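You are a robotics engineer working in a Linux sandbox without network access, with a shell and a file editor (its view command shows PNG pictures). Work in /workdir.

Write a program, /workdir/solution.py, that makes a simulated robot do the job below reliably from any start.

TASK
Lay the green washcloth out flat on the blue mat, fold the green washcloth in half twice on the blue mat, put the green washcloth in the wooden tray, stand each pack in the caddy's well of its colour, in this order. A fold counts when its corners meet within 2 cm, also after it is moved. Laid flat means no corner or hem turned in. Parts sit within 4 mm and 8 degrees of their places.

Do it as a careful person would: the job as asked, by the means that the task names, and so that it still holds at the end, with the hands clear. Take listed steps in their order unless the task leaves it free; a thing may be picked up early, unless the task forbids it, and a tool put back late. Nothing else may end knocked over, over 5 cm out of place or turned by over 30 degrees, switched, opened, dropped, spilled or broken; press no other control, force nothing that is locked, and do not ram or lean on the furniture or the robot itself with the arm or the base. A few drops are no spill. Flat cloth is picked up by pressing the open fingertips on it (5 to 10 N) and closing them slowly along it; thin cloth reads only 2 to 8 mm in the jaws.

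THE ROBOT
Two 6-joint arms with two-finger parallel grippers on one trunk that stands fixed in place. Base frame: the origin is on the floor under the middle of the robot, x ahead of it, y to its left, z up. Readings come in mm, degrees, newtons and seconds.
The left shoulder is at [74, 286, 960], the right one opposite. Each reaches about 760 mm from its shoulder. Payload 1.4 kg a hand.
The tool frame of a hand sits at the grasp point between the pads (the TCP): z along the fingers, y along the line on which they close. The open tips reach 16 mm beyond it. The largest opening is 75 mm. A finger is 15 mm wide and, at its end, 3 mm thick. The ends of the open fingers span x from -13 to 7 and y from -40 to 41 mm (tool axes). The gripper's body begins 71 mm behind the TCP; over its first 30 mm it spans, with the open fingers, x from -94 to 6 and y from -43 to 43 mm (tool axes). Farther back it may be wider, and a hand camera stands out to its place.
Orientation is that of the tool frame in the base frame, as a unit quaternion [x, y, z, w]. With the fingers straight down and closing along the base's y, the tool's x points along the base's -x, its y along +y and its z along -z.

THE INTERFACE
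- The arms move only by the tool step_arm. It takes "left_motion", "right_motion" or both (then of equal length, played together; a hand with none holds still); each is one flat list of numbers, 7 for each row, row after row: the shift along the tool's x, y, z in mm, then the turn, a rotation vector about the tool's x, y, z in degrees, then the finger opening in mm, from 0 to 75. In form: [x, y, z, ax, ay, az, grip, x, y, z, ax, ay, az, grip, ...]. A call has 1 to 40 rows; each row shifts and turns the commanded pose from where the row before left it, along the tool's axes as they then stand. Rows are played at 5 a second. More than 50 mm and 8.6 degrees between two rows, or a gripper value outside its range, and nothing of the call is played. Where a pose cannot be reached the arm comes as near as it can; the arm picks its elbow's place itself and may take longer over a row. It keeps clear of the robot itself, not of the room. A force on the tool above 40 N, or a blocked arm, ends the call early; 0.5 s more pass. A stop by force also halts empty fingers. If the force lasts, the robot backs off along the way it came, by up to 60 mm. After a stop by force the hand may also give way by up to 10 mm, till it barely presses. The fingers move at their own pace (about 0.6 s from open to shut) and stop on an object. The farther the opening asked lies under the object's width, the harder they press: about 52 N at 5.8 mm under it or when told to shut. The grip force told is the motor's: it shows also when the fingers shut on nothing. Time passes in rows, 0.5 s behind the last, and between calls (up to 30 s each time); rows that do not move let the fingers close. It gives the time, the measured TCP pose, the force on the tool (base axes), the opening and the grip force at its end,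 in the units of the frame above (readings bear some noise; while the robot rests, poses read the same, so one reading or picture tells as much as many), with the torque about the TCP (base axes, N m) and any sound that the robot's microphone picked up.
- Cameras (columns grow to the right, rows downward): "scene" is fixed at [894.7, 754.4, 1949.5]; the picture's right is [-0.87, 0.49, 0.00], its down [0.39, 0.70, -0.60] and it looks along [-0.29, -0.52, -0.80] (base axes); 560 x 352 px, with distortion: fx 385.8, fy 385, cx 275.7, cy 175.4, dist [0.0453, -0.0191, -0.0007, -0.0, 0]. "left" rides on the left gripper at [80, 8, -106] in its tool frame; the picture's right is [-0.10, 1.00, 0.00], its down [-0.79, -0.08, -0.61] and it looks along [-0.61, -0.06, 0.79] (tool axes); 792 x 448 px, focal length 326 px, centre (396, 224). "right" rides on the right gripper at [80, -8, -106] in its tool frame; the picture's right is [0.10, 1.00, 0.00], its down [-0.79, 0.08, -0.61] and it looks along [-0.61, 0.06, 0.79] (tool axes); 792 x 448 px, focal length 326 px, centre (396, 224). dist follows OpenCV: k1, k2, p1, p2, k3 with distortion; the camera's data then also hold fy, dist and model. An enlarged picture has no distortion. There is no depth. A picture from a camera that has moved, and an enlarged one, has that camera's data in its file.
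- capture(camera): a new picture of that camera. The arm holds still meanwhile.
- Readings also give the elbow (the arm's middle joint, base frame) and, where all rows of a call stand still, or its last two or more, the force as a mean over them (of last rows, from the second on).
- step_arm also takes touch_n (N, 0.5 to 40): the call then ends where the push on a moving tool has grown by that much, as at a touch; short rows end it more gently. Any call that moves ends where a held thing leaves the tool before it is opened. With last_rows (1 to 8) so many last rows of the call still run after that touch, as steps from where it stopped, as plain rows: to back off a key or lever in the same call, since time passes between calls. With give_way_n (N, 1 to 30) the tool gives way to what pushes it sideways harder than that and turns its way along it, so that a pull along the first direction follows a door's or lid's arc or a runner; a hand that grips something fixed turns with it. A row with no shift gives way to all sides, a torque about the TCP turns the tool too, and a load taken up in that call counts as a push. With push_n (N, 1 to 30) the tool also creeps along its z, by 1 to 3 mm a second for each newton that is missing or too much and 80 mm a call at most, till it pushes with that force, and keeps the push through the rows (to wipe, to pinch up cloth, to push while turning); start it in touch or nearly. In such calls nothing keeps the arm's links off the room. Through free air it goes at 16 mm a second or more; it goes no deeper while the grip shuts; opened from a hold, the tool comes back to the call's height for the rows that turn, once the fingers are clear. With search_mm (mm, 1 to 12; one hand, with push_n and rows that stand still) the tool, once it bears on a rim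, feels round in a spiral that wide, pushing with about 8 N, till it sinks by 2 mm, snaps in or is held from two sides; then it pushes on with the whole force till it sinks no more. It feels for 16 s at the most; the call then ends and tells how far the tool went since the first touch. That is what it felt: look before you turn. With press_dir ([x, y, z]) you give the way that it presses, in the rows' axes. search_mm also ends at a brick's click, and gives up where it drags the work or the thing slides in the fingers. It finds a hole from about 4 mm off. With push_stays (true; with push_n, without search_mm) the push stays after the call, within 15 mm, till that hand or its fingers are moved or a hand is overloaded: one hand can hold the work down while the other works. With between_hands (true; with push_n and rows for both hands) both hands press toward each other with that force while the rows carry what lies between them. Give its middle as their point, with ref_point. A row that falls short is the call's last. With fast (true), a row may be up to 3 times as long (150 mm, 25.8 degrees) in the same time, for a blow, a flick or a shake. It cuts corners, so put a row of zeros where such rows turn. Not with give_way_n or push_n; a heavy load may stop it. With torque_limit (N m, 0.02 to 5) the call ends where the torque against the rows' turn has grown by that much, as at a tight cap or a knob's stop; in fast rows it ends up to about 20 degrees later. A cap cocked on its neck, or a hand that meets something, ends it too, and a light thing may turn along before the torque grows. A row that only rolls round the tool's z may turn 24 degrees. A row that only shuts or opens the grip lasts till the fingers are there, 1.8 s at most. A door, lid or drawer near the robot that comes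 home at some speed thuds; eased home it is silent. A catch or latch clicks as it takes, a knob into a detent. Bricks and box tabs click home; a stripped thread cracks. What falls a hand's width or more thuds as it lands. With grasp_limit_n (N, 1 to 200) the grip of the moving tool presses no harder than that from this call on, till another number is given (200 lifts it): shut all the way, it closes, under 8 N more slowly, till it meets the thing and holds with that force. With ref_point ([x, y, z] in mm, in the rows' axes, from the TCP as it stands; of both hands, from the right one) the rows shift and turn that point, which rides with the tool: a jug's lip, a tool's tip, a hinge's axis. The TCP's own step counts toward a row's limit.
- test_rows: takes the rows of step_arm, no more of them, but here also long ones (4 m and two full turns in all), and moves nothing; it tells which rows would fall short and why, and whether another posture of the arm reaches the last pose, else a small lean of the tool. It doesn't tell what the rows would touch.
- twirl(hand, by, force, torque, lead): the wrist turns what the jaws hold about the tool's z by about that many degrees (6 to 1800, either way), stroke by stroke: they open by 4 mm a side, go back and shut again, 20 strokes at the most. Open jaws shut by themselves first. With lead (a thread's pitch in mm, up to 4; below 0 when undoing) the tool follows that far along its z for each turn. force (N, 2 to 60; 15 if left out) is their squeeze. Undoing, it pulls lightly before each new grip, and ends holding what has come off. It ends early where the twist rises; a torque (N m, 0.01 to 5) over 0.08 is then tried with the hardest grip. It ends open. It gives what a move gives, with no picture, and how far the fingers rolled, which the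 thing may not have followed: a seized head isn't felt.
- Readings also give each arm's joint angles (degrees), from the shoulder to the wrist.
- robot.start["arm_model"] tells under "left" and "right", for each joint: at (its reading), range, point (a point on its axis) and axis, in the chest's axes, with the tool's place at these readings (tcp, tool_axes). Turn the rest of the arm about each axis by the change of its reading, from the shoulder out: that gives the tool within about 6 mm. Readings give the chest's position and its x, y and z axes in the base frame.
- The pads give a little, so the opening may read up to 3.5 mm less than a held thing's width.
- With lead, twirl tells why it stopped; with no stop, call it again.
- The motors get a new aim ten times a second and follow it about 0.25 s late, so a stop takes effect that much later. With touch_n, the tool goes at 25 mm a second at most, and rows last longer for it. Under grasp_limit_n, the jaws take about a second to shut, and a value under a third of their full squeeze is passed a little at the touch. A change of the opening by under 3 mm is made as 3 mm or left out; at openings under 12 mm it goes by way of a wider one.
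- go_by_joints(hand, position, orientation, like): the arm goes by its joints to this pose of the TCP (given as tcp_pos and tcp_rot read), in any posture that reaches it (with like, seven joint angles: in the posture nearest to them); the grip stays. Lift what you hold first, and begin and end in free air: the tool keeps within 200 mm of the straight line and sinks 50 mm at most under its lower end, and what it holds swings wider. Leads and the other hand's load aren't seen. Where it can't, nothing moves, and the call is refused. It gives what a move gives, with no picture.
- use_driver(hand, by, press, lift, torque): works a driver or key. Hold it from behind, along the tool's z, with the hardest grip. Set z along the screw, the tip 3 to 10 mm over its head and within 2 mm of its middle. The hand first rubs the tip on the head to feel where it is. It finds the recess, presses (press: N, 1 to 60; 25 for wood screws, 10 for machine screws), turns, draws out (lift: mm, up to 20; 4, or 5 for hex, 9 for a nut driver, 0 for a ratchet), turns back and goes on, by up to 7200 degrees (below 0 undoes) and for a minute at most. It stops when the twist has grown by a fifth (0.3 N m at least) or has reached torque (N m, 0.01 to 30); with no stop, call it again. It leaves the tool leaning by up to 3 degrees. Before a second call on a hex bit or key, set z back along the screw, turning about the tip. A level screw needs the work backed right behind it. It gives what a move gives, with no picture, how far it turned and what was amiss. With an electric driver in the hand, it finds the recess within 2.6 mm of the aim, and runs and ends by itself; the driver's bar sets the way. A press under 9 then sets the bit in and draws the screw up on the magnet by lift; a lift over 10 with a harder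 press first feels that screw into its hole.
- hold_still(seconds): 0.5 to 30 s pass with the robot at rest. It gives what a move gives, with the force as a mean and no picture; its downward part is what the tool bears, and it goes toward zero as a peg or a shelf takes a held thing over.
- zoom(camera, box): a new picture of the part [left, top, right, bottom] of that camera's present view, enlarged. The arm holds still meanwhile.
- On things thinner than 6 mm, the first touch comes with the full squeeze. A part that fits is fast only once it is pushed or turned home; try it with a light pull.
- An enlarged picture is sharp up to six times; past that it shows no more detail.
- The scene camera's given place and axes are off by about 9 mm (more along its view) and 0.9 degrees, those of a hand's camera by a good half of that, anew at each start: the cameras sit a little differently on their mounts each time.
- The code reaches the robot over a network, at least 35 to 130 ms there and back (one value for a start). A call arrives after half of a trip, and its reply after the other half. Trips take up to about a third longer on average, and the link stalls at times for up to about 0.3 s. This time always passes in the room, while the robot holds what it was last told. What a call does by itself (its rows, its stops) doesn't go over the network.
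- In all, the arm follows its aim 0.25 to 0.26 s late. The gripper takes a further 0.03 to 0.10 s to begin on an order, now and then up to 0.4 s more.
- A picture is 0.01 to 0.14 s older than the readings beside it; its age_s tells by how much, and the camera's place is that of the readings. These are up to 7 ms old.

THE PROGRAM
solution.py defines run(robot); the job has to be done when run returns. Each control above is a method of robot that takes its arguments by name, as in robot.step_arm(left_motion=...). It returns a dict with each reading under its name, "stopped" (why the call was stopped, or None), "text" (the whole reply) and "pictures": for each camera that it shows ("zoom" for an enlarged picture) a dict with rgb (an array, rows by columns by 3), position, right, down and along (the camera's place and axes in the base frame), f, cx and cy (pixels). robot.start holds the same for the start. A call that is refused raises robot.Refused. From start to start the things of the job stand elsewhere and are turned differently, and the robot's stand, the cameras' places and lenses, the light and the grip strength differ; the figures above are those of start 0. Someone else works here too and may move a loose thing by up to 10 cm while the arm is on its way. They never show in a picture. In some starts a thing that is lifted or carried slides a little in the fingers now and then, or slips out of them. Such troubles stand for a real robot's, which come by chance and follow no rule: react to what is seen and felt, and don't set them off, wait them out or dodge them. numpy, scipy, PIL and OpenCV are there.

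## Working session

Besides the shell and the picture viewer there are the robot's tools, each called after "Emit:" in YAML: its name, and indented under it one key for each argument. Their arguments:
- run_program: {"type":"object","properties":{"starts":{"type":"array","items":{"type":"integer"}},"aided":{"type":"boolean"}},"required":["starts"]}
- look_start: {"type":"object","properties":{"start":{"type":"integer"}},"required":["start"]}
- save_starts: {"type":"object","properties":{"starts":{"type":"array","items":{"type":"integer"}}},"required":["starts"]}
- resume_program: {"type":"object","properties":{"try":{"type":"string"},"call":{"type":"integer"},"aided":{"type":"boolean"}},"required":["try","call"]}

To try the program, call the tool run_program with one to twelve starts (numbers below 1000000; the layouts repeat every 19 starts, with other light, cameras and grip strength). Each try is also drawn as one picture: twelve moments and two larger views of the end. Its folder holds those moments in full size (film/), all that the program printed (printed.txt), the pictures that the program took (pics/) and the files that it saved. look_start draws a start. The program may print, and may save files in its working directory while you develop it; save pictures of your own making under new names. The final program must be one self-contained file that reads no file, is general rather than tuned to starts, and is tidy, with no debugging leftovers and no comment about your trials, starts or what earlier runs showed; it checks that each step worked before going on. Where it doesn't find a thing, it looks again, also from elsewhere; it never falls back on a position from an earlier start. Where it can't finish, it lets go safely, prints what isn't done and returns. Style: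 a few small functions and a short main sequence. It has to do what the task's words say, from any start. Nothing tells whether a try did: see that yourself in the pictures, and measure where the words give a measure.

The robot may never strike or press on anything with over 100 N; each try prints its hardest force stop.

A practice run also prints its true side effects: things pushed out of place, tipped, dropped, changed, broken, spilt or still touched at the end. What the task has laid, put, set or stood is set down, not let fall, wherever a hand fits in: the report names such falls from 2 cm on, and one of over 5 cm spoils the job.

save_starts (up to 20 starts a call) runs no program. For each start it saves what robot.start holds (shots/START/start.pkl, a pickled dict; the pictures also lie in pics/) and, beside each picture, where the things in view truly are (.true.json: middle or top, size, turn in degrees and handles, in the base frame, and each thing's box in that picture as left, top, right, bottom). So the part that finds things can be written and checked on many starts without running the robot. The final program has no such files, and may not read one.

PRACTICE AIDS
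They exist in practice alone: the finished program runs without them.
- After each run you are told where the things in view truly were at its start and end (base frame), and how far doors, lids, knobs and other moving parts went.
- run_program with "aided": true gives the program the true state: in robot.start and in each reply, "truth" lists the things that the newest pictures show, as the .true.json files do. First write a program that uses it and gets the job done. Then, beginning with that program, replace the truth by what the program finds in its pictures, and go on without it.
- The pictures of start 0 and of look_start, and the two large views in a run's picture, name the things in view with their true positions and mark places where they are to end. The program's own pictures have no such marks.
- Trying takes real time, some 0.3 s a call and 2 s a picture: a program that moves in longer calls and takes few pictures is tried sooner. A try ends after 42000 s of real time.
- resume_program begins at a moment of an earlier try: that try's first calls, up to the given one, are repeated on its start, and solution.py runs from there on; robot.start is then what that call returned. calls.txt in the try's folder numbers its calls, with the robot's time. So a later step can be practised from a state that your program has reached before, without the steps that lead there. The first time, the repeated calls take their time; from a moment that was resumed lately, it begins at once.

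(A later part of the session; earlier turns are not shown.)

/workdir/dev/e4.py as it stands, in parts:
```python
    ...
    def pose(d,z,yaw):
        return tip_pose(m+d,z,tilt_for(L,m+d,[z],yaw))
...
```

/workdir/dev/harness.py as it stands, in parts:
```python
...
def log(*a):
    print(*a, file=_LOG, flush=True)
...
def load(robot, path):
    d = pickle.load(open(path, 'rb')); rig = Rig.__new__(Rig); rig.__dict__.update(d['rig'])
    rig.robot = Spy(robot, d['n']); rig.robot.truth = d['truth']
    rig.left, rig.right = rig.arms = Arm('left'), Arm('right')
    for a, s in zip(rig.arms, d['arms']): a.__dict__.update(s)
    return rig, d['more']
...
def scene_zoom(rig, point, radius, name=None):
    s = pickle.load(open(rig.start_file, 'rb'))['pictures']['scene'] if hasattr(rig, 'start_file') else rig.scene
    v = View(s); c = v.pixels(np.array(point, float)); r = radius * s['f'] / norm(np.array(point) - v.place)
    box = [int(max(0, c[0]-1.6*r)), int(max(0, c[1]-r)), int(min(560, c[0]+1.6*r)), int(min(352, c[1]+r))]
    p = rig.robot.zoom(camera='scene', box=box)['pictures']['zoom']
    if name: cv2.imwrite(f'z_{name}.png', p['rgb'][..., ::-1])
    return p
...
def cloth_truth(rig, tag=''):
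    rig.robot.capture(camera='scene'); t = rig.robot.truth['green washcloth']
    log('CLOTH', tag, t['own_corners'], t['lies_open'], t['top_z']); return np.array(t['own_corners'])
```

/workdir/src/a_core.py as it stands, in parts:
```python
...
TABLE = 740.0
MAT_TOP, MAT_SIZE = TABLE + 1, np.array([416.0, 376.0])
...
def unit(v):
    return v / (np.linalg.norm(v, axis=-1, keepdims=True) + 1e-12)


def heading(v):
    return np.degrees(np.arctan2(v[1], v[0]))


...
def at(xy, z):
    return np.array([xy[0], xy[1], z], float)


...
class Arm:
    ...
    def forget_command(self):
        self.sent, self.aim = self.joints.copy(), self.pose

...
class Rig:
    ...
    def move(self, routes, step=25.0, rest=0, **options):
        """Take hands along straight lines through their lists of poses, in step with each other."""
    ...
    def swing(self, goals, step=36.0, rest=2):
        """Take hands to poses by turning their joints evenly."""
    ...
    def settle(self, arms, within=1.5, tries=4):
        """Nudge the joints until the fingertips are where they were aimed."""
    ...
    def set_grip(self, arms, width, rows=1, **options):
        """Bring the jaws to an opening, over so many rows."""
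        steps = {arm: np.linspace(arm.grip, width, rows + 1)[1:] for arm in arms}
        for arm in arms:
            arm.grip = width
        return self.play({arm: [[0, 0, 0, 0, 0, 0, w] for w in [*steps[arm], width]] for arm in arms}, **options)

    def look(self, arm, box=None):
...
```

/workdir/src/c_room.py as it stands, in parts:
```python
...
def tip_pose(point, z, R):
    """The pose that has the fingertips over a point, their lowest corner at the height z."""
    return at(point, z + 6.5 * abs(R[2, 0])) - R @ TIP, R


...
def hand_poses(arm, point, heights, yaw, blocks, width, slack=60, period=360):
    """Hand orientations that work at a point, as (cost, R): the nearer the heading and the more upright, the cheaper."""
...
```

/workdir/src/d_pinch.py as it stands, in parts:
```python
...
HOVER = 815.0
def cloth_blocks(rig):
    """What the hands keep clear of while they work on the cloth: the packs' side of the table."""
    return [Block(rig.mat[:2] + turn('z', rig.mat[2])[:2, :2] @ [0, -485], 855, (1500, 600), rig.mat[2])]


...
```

```bash
cd /workdir && cat dev/harness.py dev/lib.py dev/build.sh dev/mont.py; cat dev/e3.py dev/e4.py dev/e5.py
```

```text
# ---------------------------------------------------------------- dev harness
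import pickle, time, traceback
np.set_printoptions(suppress=True, linewidth=220, precision=1)
_LOG = open('log.txt', 'w')
def log(*a):
    print(*a, file=_LOG, flush=True)
class Spy:
    def __init__(s, robot, n=0):
        s.r, s.n, s.start, s.Refused, s.truth, s.t0, s.clock, s.pics = robot, n, robot.start, robot.Refused, {}, time.time(), 0, []
        s.note(robot.start)
    def note(s, rep):
        for t in rep.get('truth') or []: s.truth[t['name']] = t
        s.clock = rep.get('clock', s.clock)
    def __getattr__(s, name):
        f = getattr(s.r, name)
        def g(**k):
            s.n += 1; t = time.time(); rep = f(**k); s.note(rep)
            o = {a: b for a, b in k.items() if 'motion' not in a}
            hs = [a[:-7] for a in k if 'motion' in a]
            extra = [l for l in rep['text'].split('\n') if not l.startswith(('left_', 'right_', 'chest', 'clock', 'left joints allow', 'right joints allow', 'taken')) and 'times; it has' not in l]
            log(f'  #{s.n} t={s.clock} rt={time.time()-t:.1f} {name}', len(k[hs[0]+'_motion'])//7 if hs else '', o or '',
                *([f"{h[0]}:{rep[h+'_tcp_pos']} F{rep[h+'_force']} w{rep[h+'_gripper_width']}" for h in hs] if name == 'step_arm' else []), *extra)
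            return rep
        return g
def _plain(o):
    return {k: v for k, v in o.__dict__.items() if k not in ('robot', 'left', 'right', 'arms', 'reply')}
def save(rig, tag, **more):
    pickle.dump(dict(rig=_plain(rig), arms=[a.__dict__ for a in rig.arms], n=rig.robot.n, truth=rig.robot.truth, more=more), open(f'ck_{tag}.pkl', 'wb'))
    log('CHECKPOINT', tag, rig.robot.n)
def load(robot, path):
    d = pickle.load(open(path, 'rb')); rig = Rig.__new__(Rig); rig.__dict__.update(d['rig'])
    rig.robot = Spy(robot, d['n']); rig.robot.truth = d['truth']
    rig.left, rig.right = rig.arms = Arm('left'), Arm('right')
    for a, s in zip(rig.arms, d['arms']): a.__dict__.update(s)
    return rig, d['more']
def dump_view(v):
    return dict(rgb=v.rgb, focal=v.focal, centre=v.centre, place=v.place, axes=v.axes, arm=getattr(getattr(v, 'arm', None), 'name', None),
                joints=getattr(v, 'joints', None), way=getattr(v, 'way', None), width=getattr(v, 'width', None))
def scene_zoom(rig, point, radius, name=None):
    s = pickle.load(open(rig.start_file, 'rb'))['pictures']['scene'] if hasattr(rig, 'start_file') else rig.scene
    v = View(s); c = v.pixels(np.array(point, float)); r = radius * s['f'] / norm(np.array(point) - v.place)
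    box = [int(max(0, c[0]-1.6*r)), int(max(0, c[1]-r)), int(min(560, c[0]+1.6*r)), int(min(352, c[1]+r))]
    p = rig.robot.zoom(camera='scene', box=box)['pictures']['zoom']
    if name: cv2.imwrite(f'z_{name}.png', p['rgb'][..., ::-1])
    return p
def start(robot):
    rig = Rig(Spy(robot)); rig.scene = robot.start['pictures']['scene']
    return rig
def tip_pose(p, z, R):
    return at(p, z + 6.5 * abs(R[2, 0])) - R @ TIP, R
def tilt_for(a, p, zs, yaw, least=0):
    for t in range(least, 90, 2):
        if all(a.reaches(tip_pose(p, z, facing(yaw, t))) for z in zs): return facing(yaw, t)
def cloth_truth(rig, tag=''):
    rig.robot.capture(camera='scene'); t = rig.robot.truth['green washcloth']
    log('CLOTH', tag, t['own_corners'], t['lies_open'], t['top_z']); return np.array(t['own_corners'])
import json,glob,pickle,os,sys
exec(''.join(open(f).read() for f in sorted(glob.glob('/workdir/src/[a-y]_*.py'))))
sys.path.insert(0,'/workdir/dev')
from mont import mont
np.set_printoptions(suppress=True,linewidth=220,precision=1)
def pic(path):
    d=json.load(open(path[:-4]+'.json')); d['rgb']=cv2.imread(path)[...,::-1].copy(); return d
def undump(d,arms=None):
    v=View(dict(rgb=d['rgb'],f=d['focal'][0],cx=d['centre'][0]+.5,cy=d['centre'][1]+.5),(d['place'],d['axes']))
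    v.joints,v.way,v.width=d['joints'],d['way'],d['width']; v.arm=arms[d['arm']] if arms else Arm(d['arm'] or 'left'); return v
#!/bin/bash
# usage: dev/build.sh experiment.py  -> solution.py
cd /workdir; cat $(ls src/[a-y]_*.py) dev/harness.py "$1" > solution.py; python3 -m py_compile solution.py && echo built
import sys, cv2, numpy as np
def mont(files, cols, out, scale=1.0, labels=None):
    ims=[cv2.imread(f) if isinstance(f,str) else f for f in files]
    ims=[cv2.resize(i,None,fx=scale,fy=scale,interpolation=cv2.INTER_AREA if scale<1 else cv2.INTER_CUBIC) for i in ims]
    h=max(i.shape[0] for i in ims); w=max(i.shape[1] for i in ims)
    rows=(len(ims)+cols-1)//cols
    o=np.zeros((rows*h,cols*w,3),np.uint8)
    for k,i in enumerate(ims):
        r,c=divmod(k,cols); o[r*h:r*h+i.shape[0],c*w:c*w+i.shape[1]]=i
        l=labels[k] if labels else (files[k] if isinstance(files[k],str) else str(k))
        cv2.putText(o,str(l)[-38:],(c*w+3,r*h+14),0,0.45,(0,255,255),1)
    cv2.imwrite(out,o)
if __name__=='__main__':
    mont(sys.argv[4:],int(sys.argv[2]),sys.argv[1],float(sys.argv[3]))
def run(robot):
    rig=start(robot); L,R=rig.arms
    calibrate(rig); rig.off=rig.mat[:2]-np.array(rig.robot.start['truth'][1]['top'][:2]); log('mat',rig.mat,rig.off)
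    for a in rig.arms: log('ERR',a.name,[len(s[2]) for s in a.sightings],len(a.fingers),np.round(a.errors,2).tolist())
    save(rig,'cal')
    C=cloth_truth(rig); c=C[3][:2]+rig.off; inward=unit(np.array(rig.robot.truth['green washcloth']['centre'][:2])-C[3][:2])
    p=c+inward*22; yaw=wrap(heading(inward),180); Rm=facing(yaw,0); log(p,yaw)
    L.grip=36; rig.swing({L:tip_pose(p,820,Rm)}); rig.move({L:[tip_pose(p,765,Rm)]},rest=2); rig.settle([L]); rig.look(L)
    rig.move({L:[tip_pose(p,733,Rm)]},step=6,rest=1); log(L.tip); rig.look(L)
    rig.set_grip([L],0,rows=8); rig.look(L); log(L.tip)
    save(rig,'pinched')
    rig.move({L:[tip_pose(p,790,Rm)]},step=10); rig.look(L); scene_zoom(rig,at(p,800),150,'a'); cloth_truth(rig)
    q=rig.mat[:2]+[-60,130]
    rig.swing({L:tip_pose(p+[60,-60],950,facing(-30,25))},step=20);  scene_zoom(rig,L.tip-[0,0,100],200,'b'); cloth_truth(rig)
    rig.swing({L:tip_pose(q,1120,facing(-30,50))},step=20);  scene_zoom(rig,L.tip-[0,0,180],230,'c'); cloth_truth(rig); log(L.tip)
    rig.look(L)
    rig.swing({R:(at(q+[-60,-250],900),facing(75,35))}); rig.look(R)
    scene_zoom(rig,L.tip-[0,0,180],230,'d'); cloth_truth(rig)
    save(rig,'hang')
def run(robot):
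    rig,_=load(robot,'/workdir/runs/007_start16/ck_hang.pkl'); L,R=rig.arms; m=rig.mat[:2]
    rig.swing({R:parked(R)})
    def pose(d,z,yaw):
        return tip_pose(m+d,z,tilt_for(L,m+d,[z],yaw))
    def shot(n): scene_zoom(rig,at(m,760),230,n); cloth_truth(rig,n)
    rig.move({L:[pose([70,-60],1070,-40),pose([-20,30],930,-40),pose([-150,140],770,-40)]},step=30,rest=2); shot('a')
    rig.move({L:[pose([-150,140],900,-40),pose([-130,140],1070,-40)]},step=30,rest=2)
    rig.move({L:[pose([-40,50],930,-40),pose([60,-90],770,-40)]},step=30,rest=2); shot('b')
    rig.move({L:[pose([40,-60],900,-40),pose([-50,-60],1070,-40)]},step=30,rest=2)
    rig.move({L:[pose([-50,-120],1050,-20),pose([-50,20],900,-10),pose([-50,170],770,0)]},step=30,rest=2); shot('c')
    for k in range(3):
        rig.move({L:[pose([-50,150],860,0),pose([-50,170],770,0)]},step=45)
    shot('d')
    rig.move({L:[pose([-150,170],770,0),pose([-190,120],770,-30)]},step=30,rest=2); shot('e')
    rig.set_grip([L],40); rig.move({L:[shifted(L.aim,UP*120)]}); rig.swing({L:parked(L)}); shot('f')
def run(robot):
    rig,_=load(robot,'/workdir/runs/007_start16/ck_cal.pkl'); L,R=rig.arms; m=rig.mat[:2]; bl=cloth_blocks(rig)
    def shot(n,c=m): scene_zoom(rig,at(c,760),230,n); return cloth_truth(rig,n)[:,:2]+rig.off
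    def spot(a,C,i):
        inw=unit(unit(C[(i+1)%4]-C[i])+unit(C[(i-1)%4]-C[i])); p=C[i]+24*inw
        return p,hand_poses(a,p,[HOVER,735],heading(inw),bl,38,period=180)[0][1]
    C=shot('a',[380,340])
    s={L:spot(L,C,2)}; hover(rig,s); rig.look(L); log('pinch',pinch(rig,s),yaw_of(s[L][1]))
    y=yaw_of(s[L][1])
    rig.move({L:[carry_pose(rig,L,m+[0,-70],765,y)]},rest=1); let_go(rig,[L]); rig.swing({L:parked(L)})
    C=shot('b'); save(rig,'dragged')
    s={L:spot(L,C,3),R:spot(R,C,2)}; log([yaw_of(v[1]) for v in s.values()]); hover(rig,s); rig.look(L); rig.look(R); log('pinch',pinch(rig,s))
    save(rig,'two')
    yc=m[1]+20; x0=m[0]-190
    def both(x,z,half=108): return {a:carry_pose(rig,a,np.array([x,yc+a.side*half]),z,-45*a.side) for a in (L,R)}
    def go(*ws,**k):
        P=[both(*w) for w in ws]; rig.move({a:[p[a] for p in P] for a in (L,R)},**k)
    go((x0+100,880),(x0+150,1010)); shot('c')
    go((x0+260,1000),(x0+250,965),(x0+140,850),(x0+17,765),(x0+17,748),rest=1); shot('d')
    let_go(rig,[L,R]); rig.swing({a:parked(a) for a in (L,R)}); shot('e'); save(rig,'laid')
```

```bash
cd /workdir && cat runs/010_start16/log.txt | cut -c1-260 | tail -50; cat runs/010_start16/calls.txt | tail -45 | cut -c1-150; ls runs/010_start16 runs/010_start16/pics
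```

```text
  #34 t=47.2 rt=0.4 zoom  {'camera': 'scene', 'box': [201, 159, 405, 286]}
  #35 t=47.2 rt=0.4 capture  {'camera': 'scene'}
CLOTH a [[462.0, 366.0, 768.0], [461.0, 292.0, 743.0], [399.0, 230.0, 744.0], [268.0, 425.0, 744.0]] 0.46 786.0
  #36 t=52.1 rt=2.7 step_arm 20  l:[400.6, 251.8, 829.2] F[0.1, 0.5, 0.2] w37.7
  #37 t=52.1 rt=0.5 capture  {'camera': 'left'}
  #38 t=53.8 rt=2.0 step_arm 5  l:[401.5, 251.4, 777.1] F[-1.1, 0.4, 0.5] w37.7
  #39 t=55.2 rt=3.8 step_arm 4  l:[401.1, 251.0, 757.4] F[-1.2, -1.1, 7.4] w37.7
  #40 t=58.4 rt=8.3 step_arm 8  l:[398.5, 252.9, 756.9] F[-2.2, -0.6, 8.9] w4.1
  #41 t=59.6 rt=3.7 step_arm 3  l:[404.7, 251.8, 772.4] F[-0.2, -0.5, -0.9] w3.7
pinch True -95.55349833868598
  #42 t=63.2 rt=11.3 step_arm 15  l:[473.1, -72.6, 789.6] F[-1.5, 0.3, 0.2] w3.7
  #43 t=64.9 rt=2.9 step_arm 4  l:[473.3, -73.6, 790.3] F[0.4, 0.5, -0.4] w29.9
  #44 t=66.3 rt=1.5 step_arm 4  l:[424.8, -32.3, 767.8] F[-0.8, -0.4, 1.1] w29.9
  #45 t=71.5 rt=3.8 step_arm 23  l:[312.6, 382.5, 1003.9] F[-0.7, -0.4, -0.4] w29.9
  #46 t=71.5 rt=0.5 zoom  {'camera': 'scene', 'box': [145, 111, 327, 224]}
  #47 t=71.5 rt=0.3 capture  {'camera': 'scene'}
CLOTH b [[414.0, 267.0, 743.0], [574.0, 77.0, 745.0], [483.0, -93.0, 748.0], [278.0, 55.0, 745.0]] 0.85 768.0
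CHECKPOINT dragged 47
[np.float64(10.745999088381424), np.float64(-256.99366418226714)]
  #48 t=76.7 rt=2.5 step_arm 22  l:[296.7, 53.8, 829.9] F[-0.8, -0.2, -1.0] w37.7 r:[475.9, -59.2, 835.9] F[1.4, 0.7, 0.0] w37.7
  #49 t=76.7 rt=0.6 capture  {'camera': 'left'}
  #50 t=76.7 rt=0.4 capture  {'camera': 'right'}
  #51 t=78.5 rt=0.8 step_arm 5  l:[297.5, 52.8, 779.2] F[0.4, -0.5, -0.3] w37.7 r:[473.0, -61.4, 782.9] F[-0.7, -0.1, 0.4] w37.7
  #52 t=80.2 rt=2.7 step_arm 5  l:[296.6, 52.5, 760.3] F[-0.3, 1.1, 7.6] w37.7 r:[473.9, -60.5, 761.2] F[-1.0, -0.1, 4.5] w37.7
  #53 t=88.7 rt=23.9 step_arm 8  l:[301.4, 44.5, 760.9] F[-0.4, 1.0, 7.7] w0.0 r:[476.6, -59.4, 761.4] F[0.5, -0.2, 5.8] w4.4
  #54 t=89.9 rt=3.5 step_arm 3  l:[298.9, 49.0, 772.2] F[0.1, 0.2, -1.1] w0.0 r:[474.8, -59.9, 773.8] F[0.4, -0.4, -1.0] w4.4
pinch False
CHECKPOINT two 54
  #55 t=91.0 rt=2.3 step_arm 17  l:[311.4, 60.5, 786.6] F[-0.9, 0.0, 0.3] w0.0 r:[457.0, -64.8, 794.6] F[2.4, 1.9, -0.4] w4.4 left hand out of reach, approached as far as the arm can: row 2 (row 2: the arm would meet the other arm; short by 12.0 mm and 4.0 deg
  #56 t=91.0 rt=0.5 zoom  {'camera': 'scene', 'box': [145, 111, 327, 224]}
  #57 t=91.0 rt=0.6 capture  {'camera': 'scene'}
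CLOTH c [[409.0, 255.0, 743.0], [575.0, 69.0, 745.0], [461.0, -97.0, 784.0], [273.0, 38.0, 744.0]] 0.82 784.0
  #58 t=98.2 rt=16.1 step_arm 31  l:[310.2, 118.3, 769.3] F[-0.2, -1.3, -0.3] w0.0 r:[296.1, -77.6, 770.2] F[0.7, 0.5, 0.4] w4.1
  #59 t=98.2 rt=0.7 zoom  {'camera': 'scene', 'box': [145, 111, 327, 224]}
  #60 t=98.2 rt=0.6 capture  {'camera': 'scene'}
CLOTH d [[467.0, 9.0, 744.0], [515.0, -121.0, 755.0], [286.0, -106.0, 762.0], [508.0, -118.0, 752.0]] 0.35 794.0
  #61 t=104.8 rt=11.1 step_arm 4  l:[308.6, 119.0, 767.2] F[0.0, -0.1, 0.7] w29.9 r:[292.8, -79.5, 766.3] F[0.0, 0.4, -0.1] w30.3
  #62 t=105.6 rt=1.4 step_arm 5  l:[310.5, 117.8, 783.8] F[0.8, -0.3, -0.6] w29.9 r:[290.9, -81.5, 766.8] F[-0.9, -0.7, -1.3] w30.3 right hand out of reach, approached as far as the arm can: row 1 (row 1: the arm would meet the other arm; short by 24.0 mm and 
  #63 t=106.4 rt=1.2 go_by_joints  {'hand': 'left', 'position': [310.46186354512287, 117.80959580630928, 783.8343749035573], 'orientation': [0.38656162221782325, 0.9217186210885832, -0.013435861214471679, 0.028711903460259258]}
  #64 t=107.2 rt=1.1 go_by_joints  {'hand': 'right', 'position': [290.8860737206865, -81.48268352440442, 766.8016808523565], 'orientation': [-0.38164057910590976, 0.9241274953023926, 0.008858649573266819, 0.016135833835608814]}
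  #65 t=110.8 rt=3.1 step_arm 15  l:[315.0, 383.5, 1007.1] F[1.9, 1.1, 1.2] w29.9 r:[311.4, -386.4, 1004.9] F[-0.3, -0.3, -0.2] w30.3
  #66 t=110.8 rt=0.5 zoom  {'camera': 'scene', 'box': [145, 111, 327, 224]}
  #67 t=110.8 rt=0.4 capture  {'camera': 'scene'}
CLOTH e [[467.0, 9.0, 744.0], [516.0, -121.0, 755.0], [282.0, -96.0, 767.0], [508.0, -118.0, 752.0]] 0.36 793.0
CHECKPOINT laid 67
23 36.1 s step_arm
24 36.2 s capture
25 38.5 s step_arm
26 38.5 s capture
27 40.4 s step_arm
28 40.5 s capture
29 42.0 s step_arm
30 42.0 s capture
31 42.2 s zoom
32 43.6 s step_arm
33 47.2 s step_arm
34 47.3 s zoom
35 47.4 s capture
36 52.1 s step_arm
37 52.2 s capture
38 53.8 s step_arm
39 55.2 s step_arm
40 58.4 s step_arm
41 59.6 s step_arm
42 63.2 s step_arm
43 64.9 s step_arm
44 66.3 s step_arm
45 71.5 s step_arm
46 71.6 s zoom
47 71.7 s capture
48 76.7 s step_arm
49 76.8 s capture
50 76.9 s capture
51 78.5 s step_arm
52 80.2 s step_arm
53 88.7 s step_arm
54 89.9 s step_arm
55 91.0 s step_arm
56 91.0 s zoom
57 91.2 s capture
58 98.2 s step_arm
59 98.3 s zoom
60 98.4 s capture
61 104.8 s step_arm
62 105.6 s step_arm
63 106.4 s go_by_joints
64 107.2 s go_by_joints
65 110.8 s step_arm
66 110.9 s zoom
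67 111.0 s capture
runs/010_start16:
calls.txt
ck_dragged.pkl
ck_laid.pkl
ck_two.pkl
film
film.png
log.txt
pics
printed.txt
solution.py
z_a.png
z_b.png
z_c.png
z_d.png
z_e.png

runs/010_start16/pics:
041_zoom.json
041_zoom.png
042_scene.json
042_scene.png
044_left.json
044_left.png
057_zoom.json
057_zoom.png
058_scene.json
058_scene.png
061_left.json
061_left.png
062_right.json
062_right.png
069_zoom.json
069_zoom.png
070_scene.json
070_scene.png
073_zoom.json
073_zoom.png
074_scene.json
074_scene.png
082_zoom.json
082_zoom.png
083_scene.json
083_scene.png
```

```bash
cd /workdir && cat shots/16/pics/000_scene.true.json | python3 -c "
import json,sys
d=json.load(sys.stdin)
for t in (d if isinstance(d,list) else d.get('things',d)): print(t)
" | cut -c1-700; cat runs/010_start16/printed.txt | tail -30 | cut -c1-500
```

```text
{'name': 'green washcloth', 'centre': [380.0, 353.0, 755.0], 'corners': [[332.0, 262.0, 755.0], [461.0, 292.0, 743.0], [439.0, 435.0, 770.0], [268.0, 425.0, 744.0]], 'top_z': 786.0, 'own_corners': [[462.0, 366.0, 768.0], [461.0, 292.0, 743.0], [399.0, 230.0, 744.0], [268.0, 425.0, 744.0]], 'lies_open': 0.46, 'box': [279, 201, 346, 256]}
{'name': 'blue mat', 'top': [478.0, 0.0, 741.0], 'size': [376.0, 416.0], 'yaw': -90.0}
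{'name': 'towel basket', 'top': [656.0, 335.0, 745.0], 'size': [195.0, 195.0], 'yaw': -91.0}
{'name': 'baby shampoo bottle', 'centre': [414.0, -330.0, 795.0], 'size': [40.0, 40.0, 110.0], 'yaw': 126.0, 'tilt': 0, 'foot_top_z': [740.0, 850.0], 'box': [204, 95, 217, 119]}
{'name': 'hair rinse bottle', 'centre': [488.0, -473.0, 790.0], 'size': [35.0, 35.0, 100.0], 'yaw': -93.0, 'tilt': 0, 'foot_top_z': [740.0, 840.0], 'box': [175, 85, 188, 106]}
{'name': 'curl spray can', 'centre': [316.0, -247.0, 792.0], 'size': [31.0, 31.0, 105.0], 'yaw': 177.0, 'tilt': 0, 'foot_top_z': [740.0, 845.0], 'box': [234, 99, 244, 120]}
{'name': 'hair butter jar', 'centre': [385.0, -432.0, 767.0], 'size': [45.0, 45.0, 55.0], 'yaw': 98.0, 'tilt': 0, 'foot_top_z': [740.0, 795.0], 'box': [201, 88, 213, 100]}
{'name': 'scalp oil bottle', 'centre': [385.0, -230.0, 775.0], 'size': [26.0, 26.0, 70.0], 'yaw': -68.0, 'tilt': 0, 'foot_top_z': [740.0, 810.0], 'box': [224, 114, 231, 128]}
{'name': 'hair foam bottle', 'centre': [333.0, -312.0, 782.0], 'size': [38.0, 38.0, 85.0], 'yaw': 85.0, 'tilt': 0, 'foot_top_z': [740.0, 825.0], 'box': [224, 95, 234, 113]}
{'name': 'white hair wash caddy', 'centre': [538.0, -310.0, 755.0], 'size': [200.0, 140.0, 30.0], 'yaw': -90.0, 'tilt': 0, 'foot_top_z': [740.0, 770.0], 'box': [163, 105, 213, 151]}
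```

```bash
cd /workdir && python3 dev/mont.py dev/m1.png 2 0.9 runs/010_start16/pics/061_left.png runs/010_start16/pics/062_right.png runs/010_start16/z_b.png runs/010_start16/z_c.png; python3 - <<'E'
import json
for s in range(19):
    d=json.load(open(f'/workdir/shots/{s}/pics/000_scene.true.json'))
    d=d if isinstance(d,list) else d['things']
    T={t['name']:t for t in d}
    print(s,T.get('blue mat',{}).get('top'),T.get('towel basket',{}).get('top'),T.get('green washcloth',{}).get('own_corners'),T.get('green washcloth',{}).get('lies_open'))
E
```

```text
0 [578.0, -100.0, 741.0] [782.0, 207.0, 745.0] [[581.0, 235.0, 762.0], [576.0, 175.0, 744.0], [522.0, 122.0, 750.0], [416.0, 325.0, 744.0]] 0.42
1 [428.0, -50.0, 741.0] [619.0, 265.0, 745.0] [[396.0, 279.0, 746.0], [376.0, 213.0, 746.0], [237.0, 152.0, 743.0], [226.0, 402.0, 743.0]] 0.51
2 [528.0, 0.0, 741.0] [683.0, 336.0, 745.0] [[505.0, 358.0, 766.0], [487.0, 278.0, 743.0], [434.0, 238.0, 747.0], [320.0, 450.0, 744.0]] 0.46
3 [528.0, 50.0, 741.0] [742.0, 369.0, 745.0] [[533.0, 416.0, 765.0], [523.0, 341.0, 743.0], [454.0, 293.0, 743.0], [347.0, 500.0, 744.0]] 0.46
4 [428.0, 0.0, 741.0] [646.0, 323.0, 745.0] [[390.0, 372.0, 749.0], [376.0, 309.0, 745.0], [231.0, 248.0, 743.0], [214.0, 500.0, 743.0]] 0.53
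5 [428.0, 0.0, 741.0] [630.0, 315.0, 745.0] [[431.0, 358.0, 761.0], [414.0, 282.0, 744.0], [351.0, 233.0, 745.0], [243.0, 442.0, 744.0]] 0.46
6 [528.0, 0.0, 741.0] [672.0, 320.0, 745.0] [[514.0, 386.0, 766.0], [520.0, 307.0, 743.0], [511.0, 275.0, 747.0], [333.0, 421.0, 763.0]] 0.36
7 [528.0, 0.0, 741.0] [681.0, 336.0, 745.0] [[539.0, 348.0, 761.0], [537.0, 283.0, 745.0], [476.0, 233.0, 745.0], [353.0, 431.0, 745.0]] 0.45
8 [528.0, 0.0, 741.0] [759.0, 311.0, 745.0] [[512.0, 321.0, 749.0], [491.0, 260.0, 745.0], [349.0, 223.0, 743.0], [360.0, 471.0, 744.0]] 0.52
9 [578.0, -150.0, 741.0] [755.0, 177.0, 745.0] [[566.0, 170.0, 747.0], [550.0, 104.0, 743.0], [408.0, 71.0, 743.0], [411.0, 319.0, 744.0]] 0.52
10 [478.0, -100.0, 741.0] [657.0, 241.0, 745.0] [[459.0, 289.0, 771.0], [459.0, 212.0, 743.0], [385.0, 157.0, 743.0], [272.0, 369.0, 744.0]] 0.48
11 [378.0, -100.0, 741.0] [571.0, 219.0, 745.0] [[352.0, 245.0, 765.0], [342.0, 172.0, 744.0], [268.0, 121.0, 743.0], [169.0, 332.0, 744.0]] 0.46
12 [478.0, -50.0, 741.0] [685.0, 274.0, 745.0] [[472.0, 336.0, 752.0], [465.0, 249.0, 743.0], [446.0, 216.0, 756.0], [267.0, 372.0, 749.0]] 0.4
13 [428.0, 0.0, 741.0] [557.0, 354.0, 745.0] [[406.0, 354.0, 767.0], [395.0, 279.0, 743.0], [315.0, 233.0, 744.0], [230.0, 444.0, 744.0]] 0.45
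14 [528.0, 0.0, 741.0] [735.0, 336.0, 745.0] [[539.0, 356.0, 746.0], [523.0, 292.0, 745.0], [381.0, 232.0, 743.0], [373.0, 481.0, 743.0]] 0.51
15 [428.0, -50.0, 741.0] [599.0, 305.0, 745.0] [[420.0, 310.0, 766.0], [415.0, 238.0, 744.0], [352.0, 184.0, 743.0], [230.0, 383.0, 744.0]] 0.46
16 [478.0, 0.0, 741.0] [656.0, 335.0, 745.0] [[462.0, 366.0, 768.0], [461.0, 292.0, 743.0], [399.0, 230.0, 744.0], [268.0, 425.0, 744.0]] 0.46
17 [528.0, -100.0, 741.0] [761.0, 214.0, 745.0] [[523.0, 257.0, 750.0], [484.0, 188.0, 744.0], [343.0, 147.0, 743.0], [364.0, 400.0, 743.0]] 0.54
18 [428.0, -100.0, 741.0] [598.0, 247.0, 745.0] [[433.0, 261.0, 766.0], [428.0, 175.0, 743.0], [377.0, 130.0, 743.0], [231.0, 311.0, 744.0]] 0.47
```

View /workdir/dev/m1.png

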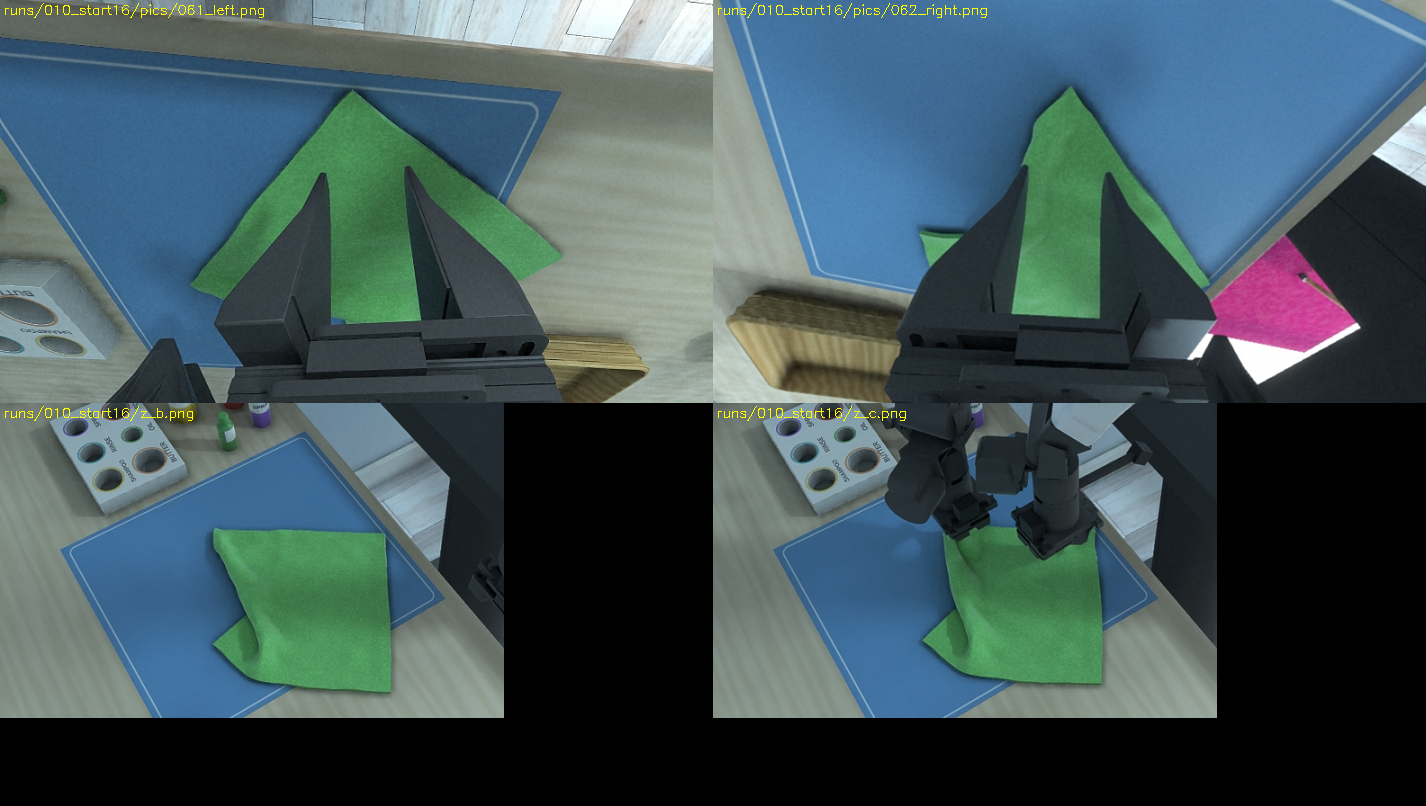

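```bash
cd /workdir && cat > dev/e6.py <<'E'
def run(robot):
    rig,_=load(robot,'/workdir/runs/010_start16/ck_dragged.pkl'); L,R=rig.arms; m=rig.mat[:2]; bl=cloth_blocks(rig)
    def zoom(a,n):
        v=rig.look(a,(246,110,546,280)); cv2.imwrite(f'z_{n}.png',v.rgb[...,::-1])
    for n,(inset,w,depth,rows,opt) in enumerate([(24,38,5,7,{}),(32,55,5,9,{}),(24,38,3,7,dict(push_n=7)),(24,38,12,7,{}),(14,38,5,7,{})]):
        C=cloth_truth(rig,str(n))[:,:2]+rig.off; i=3
        inw=unit(unit(C[(i+1)%4]-C[i])+unit(C[(i-1)%4]-C[i])); p=C[i]+inset*inw
        Rm=hand_poses(L,p,[HOVER,735],heading(inw),bl,38,period=180)[0][1]
        L.grip=w; rig.swing({L:tip_pose(p,790,Rm)}); rig.move({L:[tip_pose(p,TABLE+22,Rm)]},20,rest=2); rig.settle([L],2.5,1)
        rig.move({L:[tip_pose(p,MAT_TOP-depth,Rm)]},7); log('tip',L.tip,L.pose[1][2]*57.3); zoom(L,f'{n}a')
        rig.set_grip([L],w/2,rows=rows//2+1,**opt); zoom(L,f'{n}b'); log('tip',L.tip,L.pose[1][2]*57.3)
        rig.set_grip([L],0,rows=rows//2+1,**opt); zoom(L,f'{n}c'); log('tip',L.tip,L.pose[1][2]*57.3)
        if opt: L.forget_command(); L.stopped=True
        rig.move({L:[tip_pose(p,TABLE+20,Rm)]},8); zoom(L,f'{n}d'); log('RESULT',n,L.width)
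        rig.move({L:[tip_pose(p-inw*6,TABLE+8,Rm)]},8)
        rig.set_grip([L],30,rows=1); rig.move({L:[tip_pose(p,790,Rm)]},15)
    cloth_truth(rig,'end'); scene_zoom(rig,at(m,760),230,'end')
E
dev/build.sh dev/e6.py
```

```text
built
```

Emit:
resume_program:
  try: "runs/010_start16"
  call: 47
  aided: true

```text
start 16: the program ran to its end; ended at 175 s after 79 calls; force stops 0; side effects: none; picture: runs/011_start16/film.png
truly, at the start (base frame, mm): green washcloth middle [380.0, 353.0, 755.0], its own corners [[462.0, 366.0, 768.0], [461.0, 292.0, 743.0], [399.0, 230.0, 744.0], [268.0, 425.0, 744.0]], 46% lying open; blue mat top [478.0, 0.0, 741.0], turned -90.0 degrees; towel basket top [656.0, 335.0, 745.0], turned -91.0 degrees; baby shampoo bottle middle [414.0, -330.0, 795.0], turned 126.0 degrees; hair rinse bottle middle [488.0, -473.0, 790.0], turned -93.0 degrees; curl spray can middle [316.0, -247.0, 792.0], turned 177.0 degrees; hair butter jar middle [385.0, -432.0, 767.0], turned 98.0 degrees; scalp oil bottle middle [385.0, -230.0, 775.0], turned -68.0 degrees; hair foam bottle middle [333.0, -312.0, 782.0], turned 85.0 degrees; white hair wash caddy middle [538.0, -310.0, 755.0], turned -90.0 degrees
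truly, at the end (base frame, mm): green washcloth middle [406.0, 77.0, 746.0], its own corners [[358.0, 246.0, 743.0], [567.0, 100.0, 745.0], [448.0, -96.0, 745.0], [235.0, 35.0, 742.0]], 90% lying open; blue mat top [478.0, 0.0, 741.0], turned -90.0 degrees; towel basket top [656.0, 335.0, 745.0], turned -91.0 degrees; baby shampoo bottle middle [414.0, -330.0, 795.0], turned 126.0 degrees; hair rinse bottle middle [488.0, -473.0, 790.0], turned -93.0 degrees; curl spray can middle [316.0, -247.0, 792.0], turned 177.0 degrees; hair butter jar middle [385.0, -432.0, 767.0], turned 98.0 degrees; scalp oil bottle middle [385.0, -230.0, 775.0], turned -68.0 degrees; hair foam bottle middle [333.0, -312.0, 782.0], turned 85.0 degrees; white hair wash caddy middle [538.0, -310.0, 755.0], turned -90.0 degrees
```

```bash
cd /workdir; cd runs/011_start16; grep -v -e zoom -e capture log.txt | cut -c1-170; python3 ../../dev/mont.py ../../dev/m1.png 4 0.45 z_0?.png z_1?.png z_2?.png z_3?.png z_4?.png
```

```text
CLOTH 0 [[414.0, 267.0, 743.0], [574.0, 77.0, 745.0], [483.0, -93.0, 748.0], [278.0, 55.0, 745.0]] 0.85 768.0
  #49 t=75.4 rt=1.9 step_arm 15  l:[296.3, 52.5, 805.0] F[-0.3, 0.7, 0.1] w37.7
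  #50 t=76.8 rt=0.8 step_arm 4  l:[295.8, 53.1, 776.6] F[0.3, 0.9, -0.1] w37.7
  #51 t=78.0 rt=0.9 step_arm 3  l:[299.8, 50.8, 779.4] F[0.5, -0.2, 0.4] w37.7
  #52 t=79.4 rt=2.8 step_arm 4  l:[296.8, 51.3, 760.3] F[0.4, 1.3, 7.2] w37.7
tip [287.   61.7 743.5] [  0.2  -0.1 -57.3]
  #54 t=82.4 rt=8.7 step_arm 5  l:[297.5, 47.8, 760.2] F[-0.9, 1.1, 7.7] w19.0
tip [287.8  58.  743.2] [  0.3  -0.8 -57.3]
  #56 t=84.9 rt=6.2 step_arm 5  l:[297.5, 46.8, 760.7] F[0.3, 0.4, 7.5] w0.0
tip [287.8  56.9 743.7] [  0.4  -1.  -57.3]
  #58 t=86.4 rt=3.0 step_arm 4  l:[299.4, 48.5, 778.7] F[0.3, -1.3, -0.3] w0.0
RESULT 0 0.0
  #60 t=87.6 rt=1.0 step_arm 2  l:[291.6, 51.1, 763.9] F[-0.7, 0.2, 0.9] w0.0
  #61 t=88.8 rt=3.4 step_arm 2  l:[291.3, 51.1, 762.9] F[-0.2, 0.1, 1.2] w29.9
  #62 t=90.0 rt=1.7 step_arm 3  l:[301.4, 52.5, 809.0] F[0.2, -0.9, -0.4] w29.9
CLOTH 1 [[402.0, 260.0, 743.0], [574.0, 80.0, 745.0], [479.0, -93.0, 747.0], [271.0, 47.0, 745.0]] 0.86 767.0
  #64 t=91.3 rt=0.7 step_arm 3  l:[299.3, 46.5, 808.3] F[0.0, -0.1, -0.1] w55.1
  #65 t=92.7 rt=0.8 step_arm 4  l:[297.5, 48.6, 777.6] F[-0.4, 0.6, -0.1] w55.1
  #66 t=93.9 rt=0.7 step_arm 3  l:[299.6, 46.1, 780.0] F[0.2, -0.5, 0.5] w55.1
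  #67 t=95.3 rt=2.7 step_arm 4  l:[297.6, 45.5, 760.7] F[-1.1, 1.0, 6.7] w55.1
tip [288.3  56.4 743.5] [  0.2  -0.  -57.3]
  #69 t=102.9 rt=22.0 step_arm 6  l:[297.1, 41.7, 760.7] F[0.0, 0.7, 6.5] w27.2
tip [287.6  52.2 743.4] [  0.8  -1.  -57.3]
  #71 t=106.2 rt=8.8 step_arm 6  l:[297.3, 41.6, 760.7] F[-0.4, 1.1, 6.5] w4.1
tip [287.9  52.1 743.4] [  0.8  -1.1 -57.3]
  #73 t=107.8 rt=5.3 step_arm 4  l:[299.4, 40.7, 779.5] F[-0.9, 0.7, 0.4] w4.1
RESULT 1 4.1
  #75 t=108.9 rt=3.7 step_arm 2  l:[292.1, 41.8, 764.3] F[0.5, 0.9, 0.7] w4.1
  #76 t=110.1 rt=3.9 step_arm 2  l:[290.4, 43.0, 763.0] F[-0.3, 0.1, 1.4] w29.9
  #77 t=111.3 rt=2.4 step_arm 3  l:[300.1, 45.2, 809.7] F[0.1, 0.2, -0.9] w29.9
CLOTH 2 [[383.0, 250.0, 743.0], [572.0, 88.0, 745.0], [468.0, -93.0, 746.0], [259.0, 39.0, 743.0]] 0.85 767.0
  #79 t=112.7 rt=0.7 step_arm 3  l:[276.8, 36.4, 808.3] F[-1.9, 1.2, 0.5] w38.1
  #80 t=114.0 rt=0.8 step_arm 4  l:[275.4, 36.6, 778.3] F[-0.8, 0.5, 0.3] w38.1
  #81 t=115.3 rt=0.7 step_arm 3  l:[279.6, 34.5, 780.1] F[0.9, -0.2, -0.1] w38.1
  #82 t=116.7 rt=2.1 step_arm 4  l:[276.2, 37.3, 760.6] F[0.3, 1.4, 6.2] w38.1
tip [267.3  48.2 743.7] [  0.    0.1 -57.3]
  #84 t=119.3 rt=8.0 step_arm 5 {'push_n': 7} l:[277.4, 33.4, 760.3] F[0.2, 0.8, 8.9] w17.0
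tip [268.5  44.  743.2] [  0.2  -0.9 -57.3]
  #86 t=121.8 rt=7.3 step_arm 5 {'push_n': 7} l:[278.2, 31.8, 760.4] F[-0.7, 1.6, 8.5] w3.7
tip [269.3  42.3 743.2] [  0.2  -1.4 -57.3]
  #88 t=123.2 rt=4.4 step_arm 3  l:[277.2, 41.6, 765.5] F[0.4, -0.1, -1.5] w3.7
RESULT 2 3.7
  #90 t=124.3 rt=2.3 step_arm 2  l:[275.1, 39.4, 759.6] F[2.4, 0.4, 12.2] w3.7
  #91 t=126.3 rt=5.3 step_arm 2  l:[275.5, 40.7, 762.2] F[-0.2, -0.3, 2.3] w29.6
  #92 t=127.5 rt=3.1 step_arm 3  l:[278.5, 43.7, 795.6] F[0.4, -0.4, -0.4] w29.6
CLOTH 3 [[374.0, 248.0, 743.0], [571.0, 92.0, 745.0], [464.0, -94.0, 746.0], [253.0, 41.0, 743.0]] 0.86 767.0
  #94 t=128.5 rt=0.5 go_by_joints  {'hand': 'left', 'position': [286.02161045539754, 35.82850858479131, 815.1170787388115], 'orientation': [-0.11635580137123999, 0.992533
  #95 t=129.7 rt=0.7 step_arm 3  l:[272.6, 41.2, 806.5] F[-1.1, 1.1, 0.4] w37.7
  #96 t=131.1 rt=0.7 step_arm 4  l:[271.9, 40.3, 777.4] F[-0.8, 1.1, -0.3] w37.7
  #97 t=132.3 rt=0.6 step_arm 3  l:[273.6, 38.6, 778.4] F[0.9, 0.8, 0.0] w37.7
  #98 t=133.9 rt=3.2 step_arm 5  l:[270.0, 38.6, 759.7] F[0.1, 2.7, 12.6] w37.4
tip [261.7  49.8 742.7] [  0.   -0.1 -57.3]
  #100 t=136.6 rt=6.9 step_arm 5  l:[271.0, 31.1, 760.2] F[0.1, 1.1, 11.1] w18.7
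tip [262.4  41.8 742.8] [  1.   -1.8 -57.3]
  #102 t=143.8 rt=24.5 step_arm 5  l:[271.1, 27.7, 762.6] F[-0.1, -0.2, 2.5] w5.4 stopped in row 3 (left hand): the held thing left the tool; the commanded pose is now th
tip [262.4  38.1 745.1] [  1.4  -2.7 -57.2]
  #104 t=145.1 rt=3.5 step_arm 3  l:[274.5, 36.2, 776.5] F[0.2, 0.7, -0.1] w5.1
RESULT 3 5.1
  #106 t=146.2 rt=2.7 step_arm 2  l:[266.6, 36.5, 762.7] F[0.7, 1.1, 1.2] w5.1
  #107 t=147.4 rt=4.0 step_arm 2  l:[265.3, 37.8, 761.9] F[0.4, 1.1, 3.4] w30.3
  #108 t=148.8 rt=2.5 step_arm 3  l:[275.0, 37.6, 806.8] F[0.6, -1.0, -0.4] w30.3
CLOTH 4 [[364.0, 245.0, 743.0], [568.0, 97.0, 745.0], [460.0, -95.0, 745.0], [247.0, 35.0, 743.0]] 0.88 767.0
  #110 t=149.7 rt=0.4 go_by_joints  {'hand': 'left', 'position': [279.90023389304065, 37.60625873331209, 814.942494681758], 'orientation': [-0.11548114544510078, 0.992638
  #111 t=150.9 rt=0.6 step_arm 3  l:[256.0, 30.4, 808.1] F[-0.1, -0.6, 0.1] w38.1
  #112 t=152.3 rt=0.7 step_arm 4  l:[253.9, 32.3, 778.7] F[-1.0, 1.0, 0.1] w38.1
  #113 t=153.5 rt=0.6 step_arm 3  l:[256.3, 28.7, 779.5] F[0.7, -0.1, -0.6] w38.1
  #114 t=154.9 rt=2.3 step_arm 4  l:[253.1, 30.0, 761.2] F[0.5, 0.4, 4.7] w38.1 left hand out of reach, approached as far as the arm can: row 4 (row 4: the arm would meet
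tip [245.4  41.7 744.1] [ -0.1   0.1 -57.3]
  #116 t=157.7 rt=6.0 step_arm 5  l:[252.2, 26.8, 760.9] F[-0.6, -0.1, 3.4] w19.0
tip [244.4  38.2 743.6] [  0.7  -0.6 -57.3]
  #118 t=164.9 rt=15.3 step_arm 5  l:[252.2, 26.4, 760.7] F[-0.7, -0.3, 3.7] w4.4
tip [244.3  37.8 743.4] [  0.7  -0.6 -57.3]
  #120 t=166.2 rt=3.1 step_arm 3  l:[254.3, 30.2, 769.8] F[-0.4, -0.4, -1.0] w4.4
RESULT 4 4.4
  #122 t=167.3 rt=2.7 step_arm 2  l:[247.0, 26.8, 760.6] F[1.4, -0.3, 5.0] w4.4
  #123 t=173.5 rt=13.4 step_arm 2  l:[246.3, 28.1, 761.2] F[0.3, 0.5, 1.2] w30.3
  #124 t=174.7 rt=2.2 step_arm 3  l:[256.0, 29.7, 803.2] F[1.8, -0.3, -1.0] w30.3
CLOTH end [[358.0, 246.0, 743.0], [567.0, 100.0, 745.0], [448.0, -96.0, 745.0], [235.0, 35.0, 742.0]] 0.9 769.0
```

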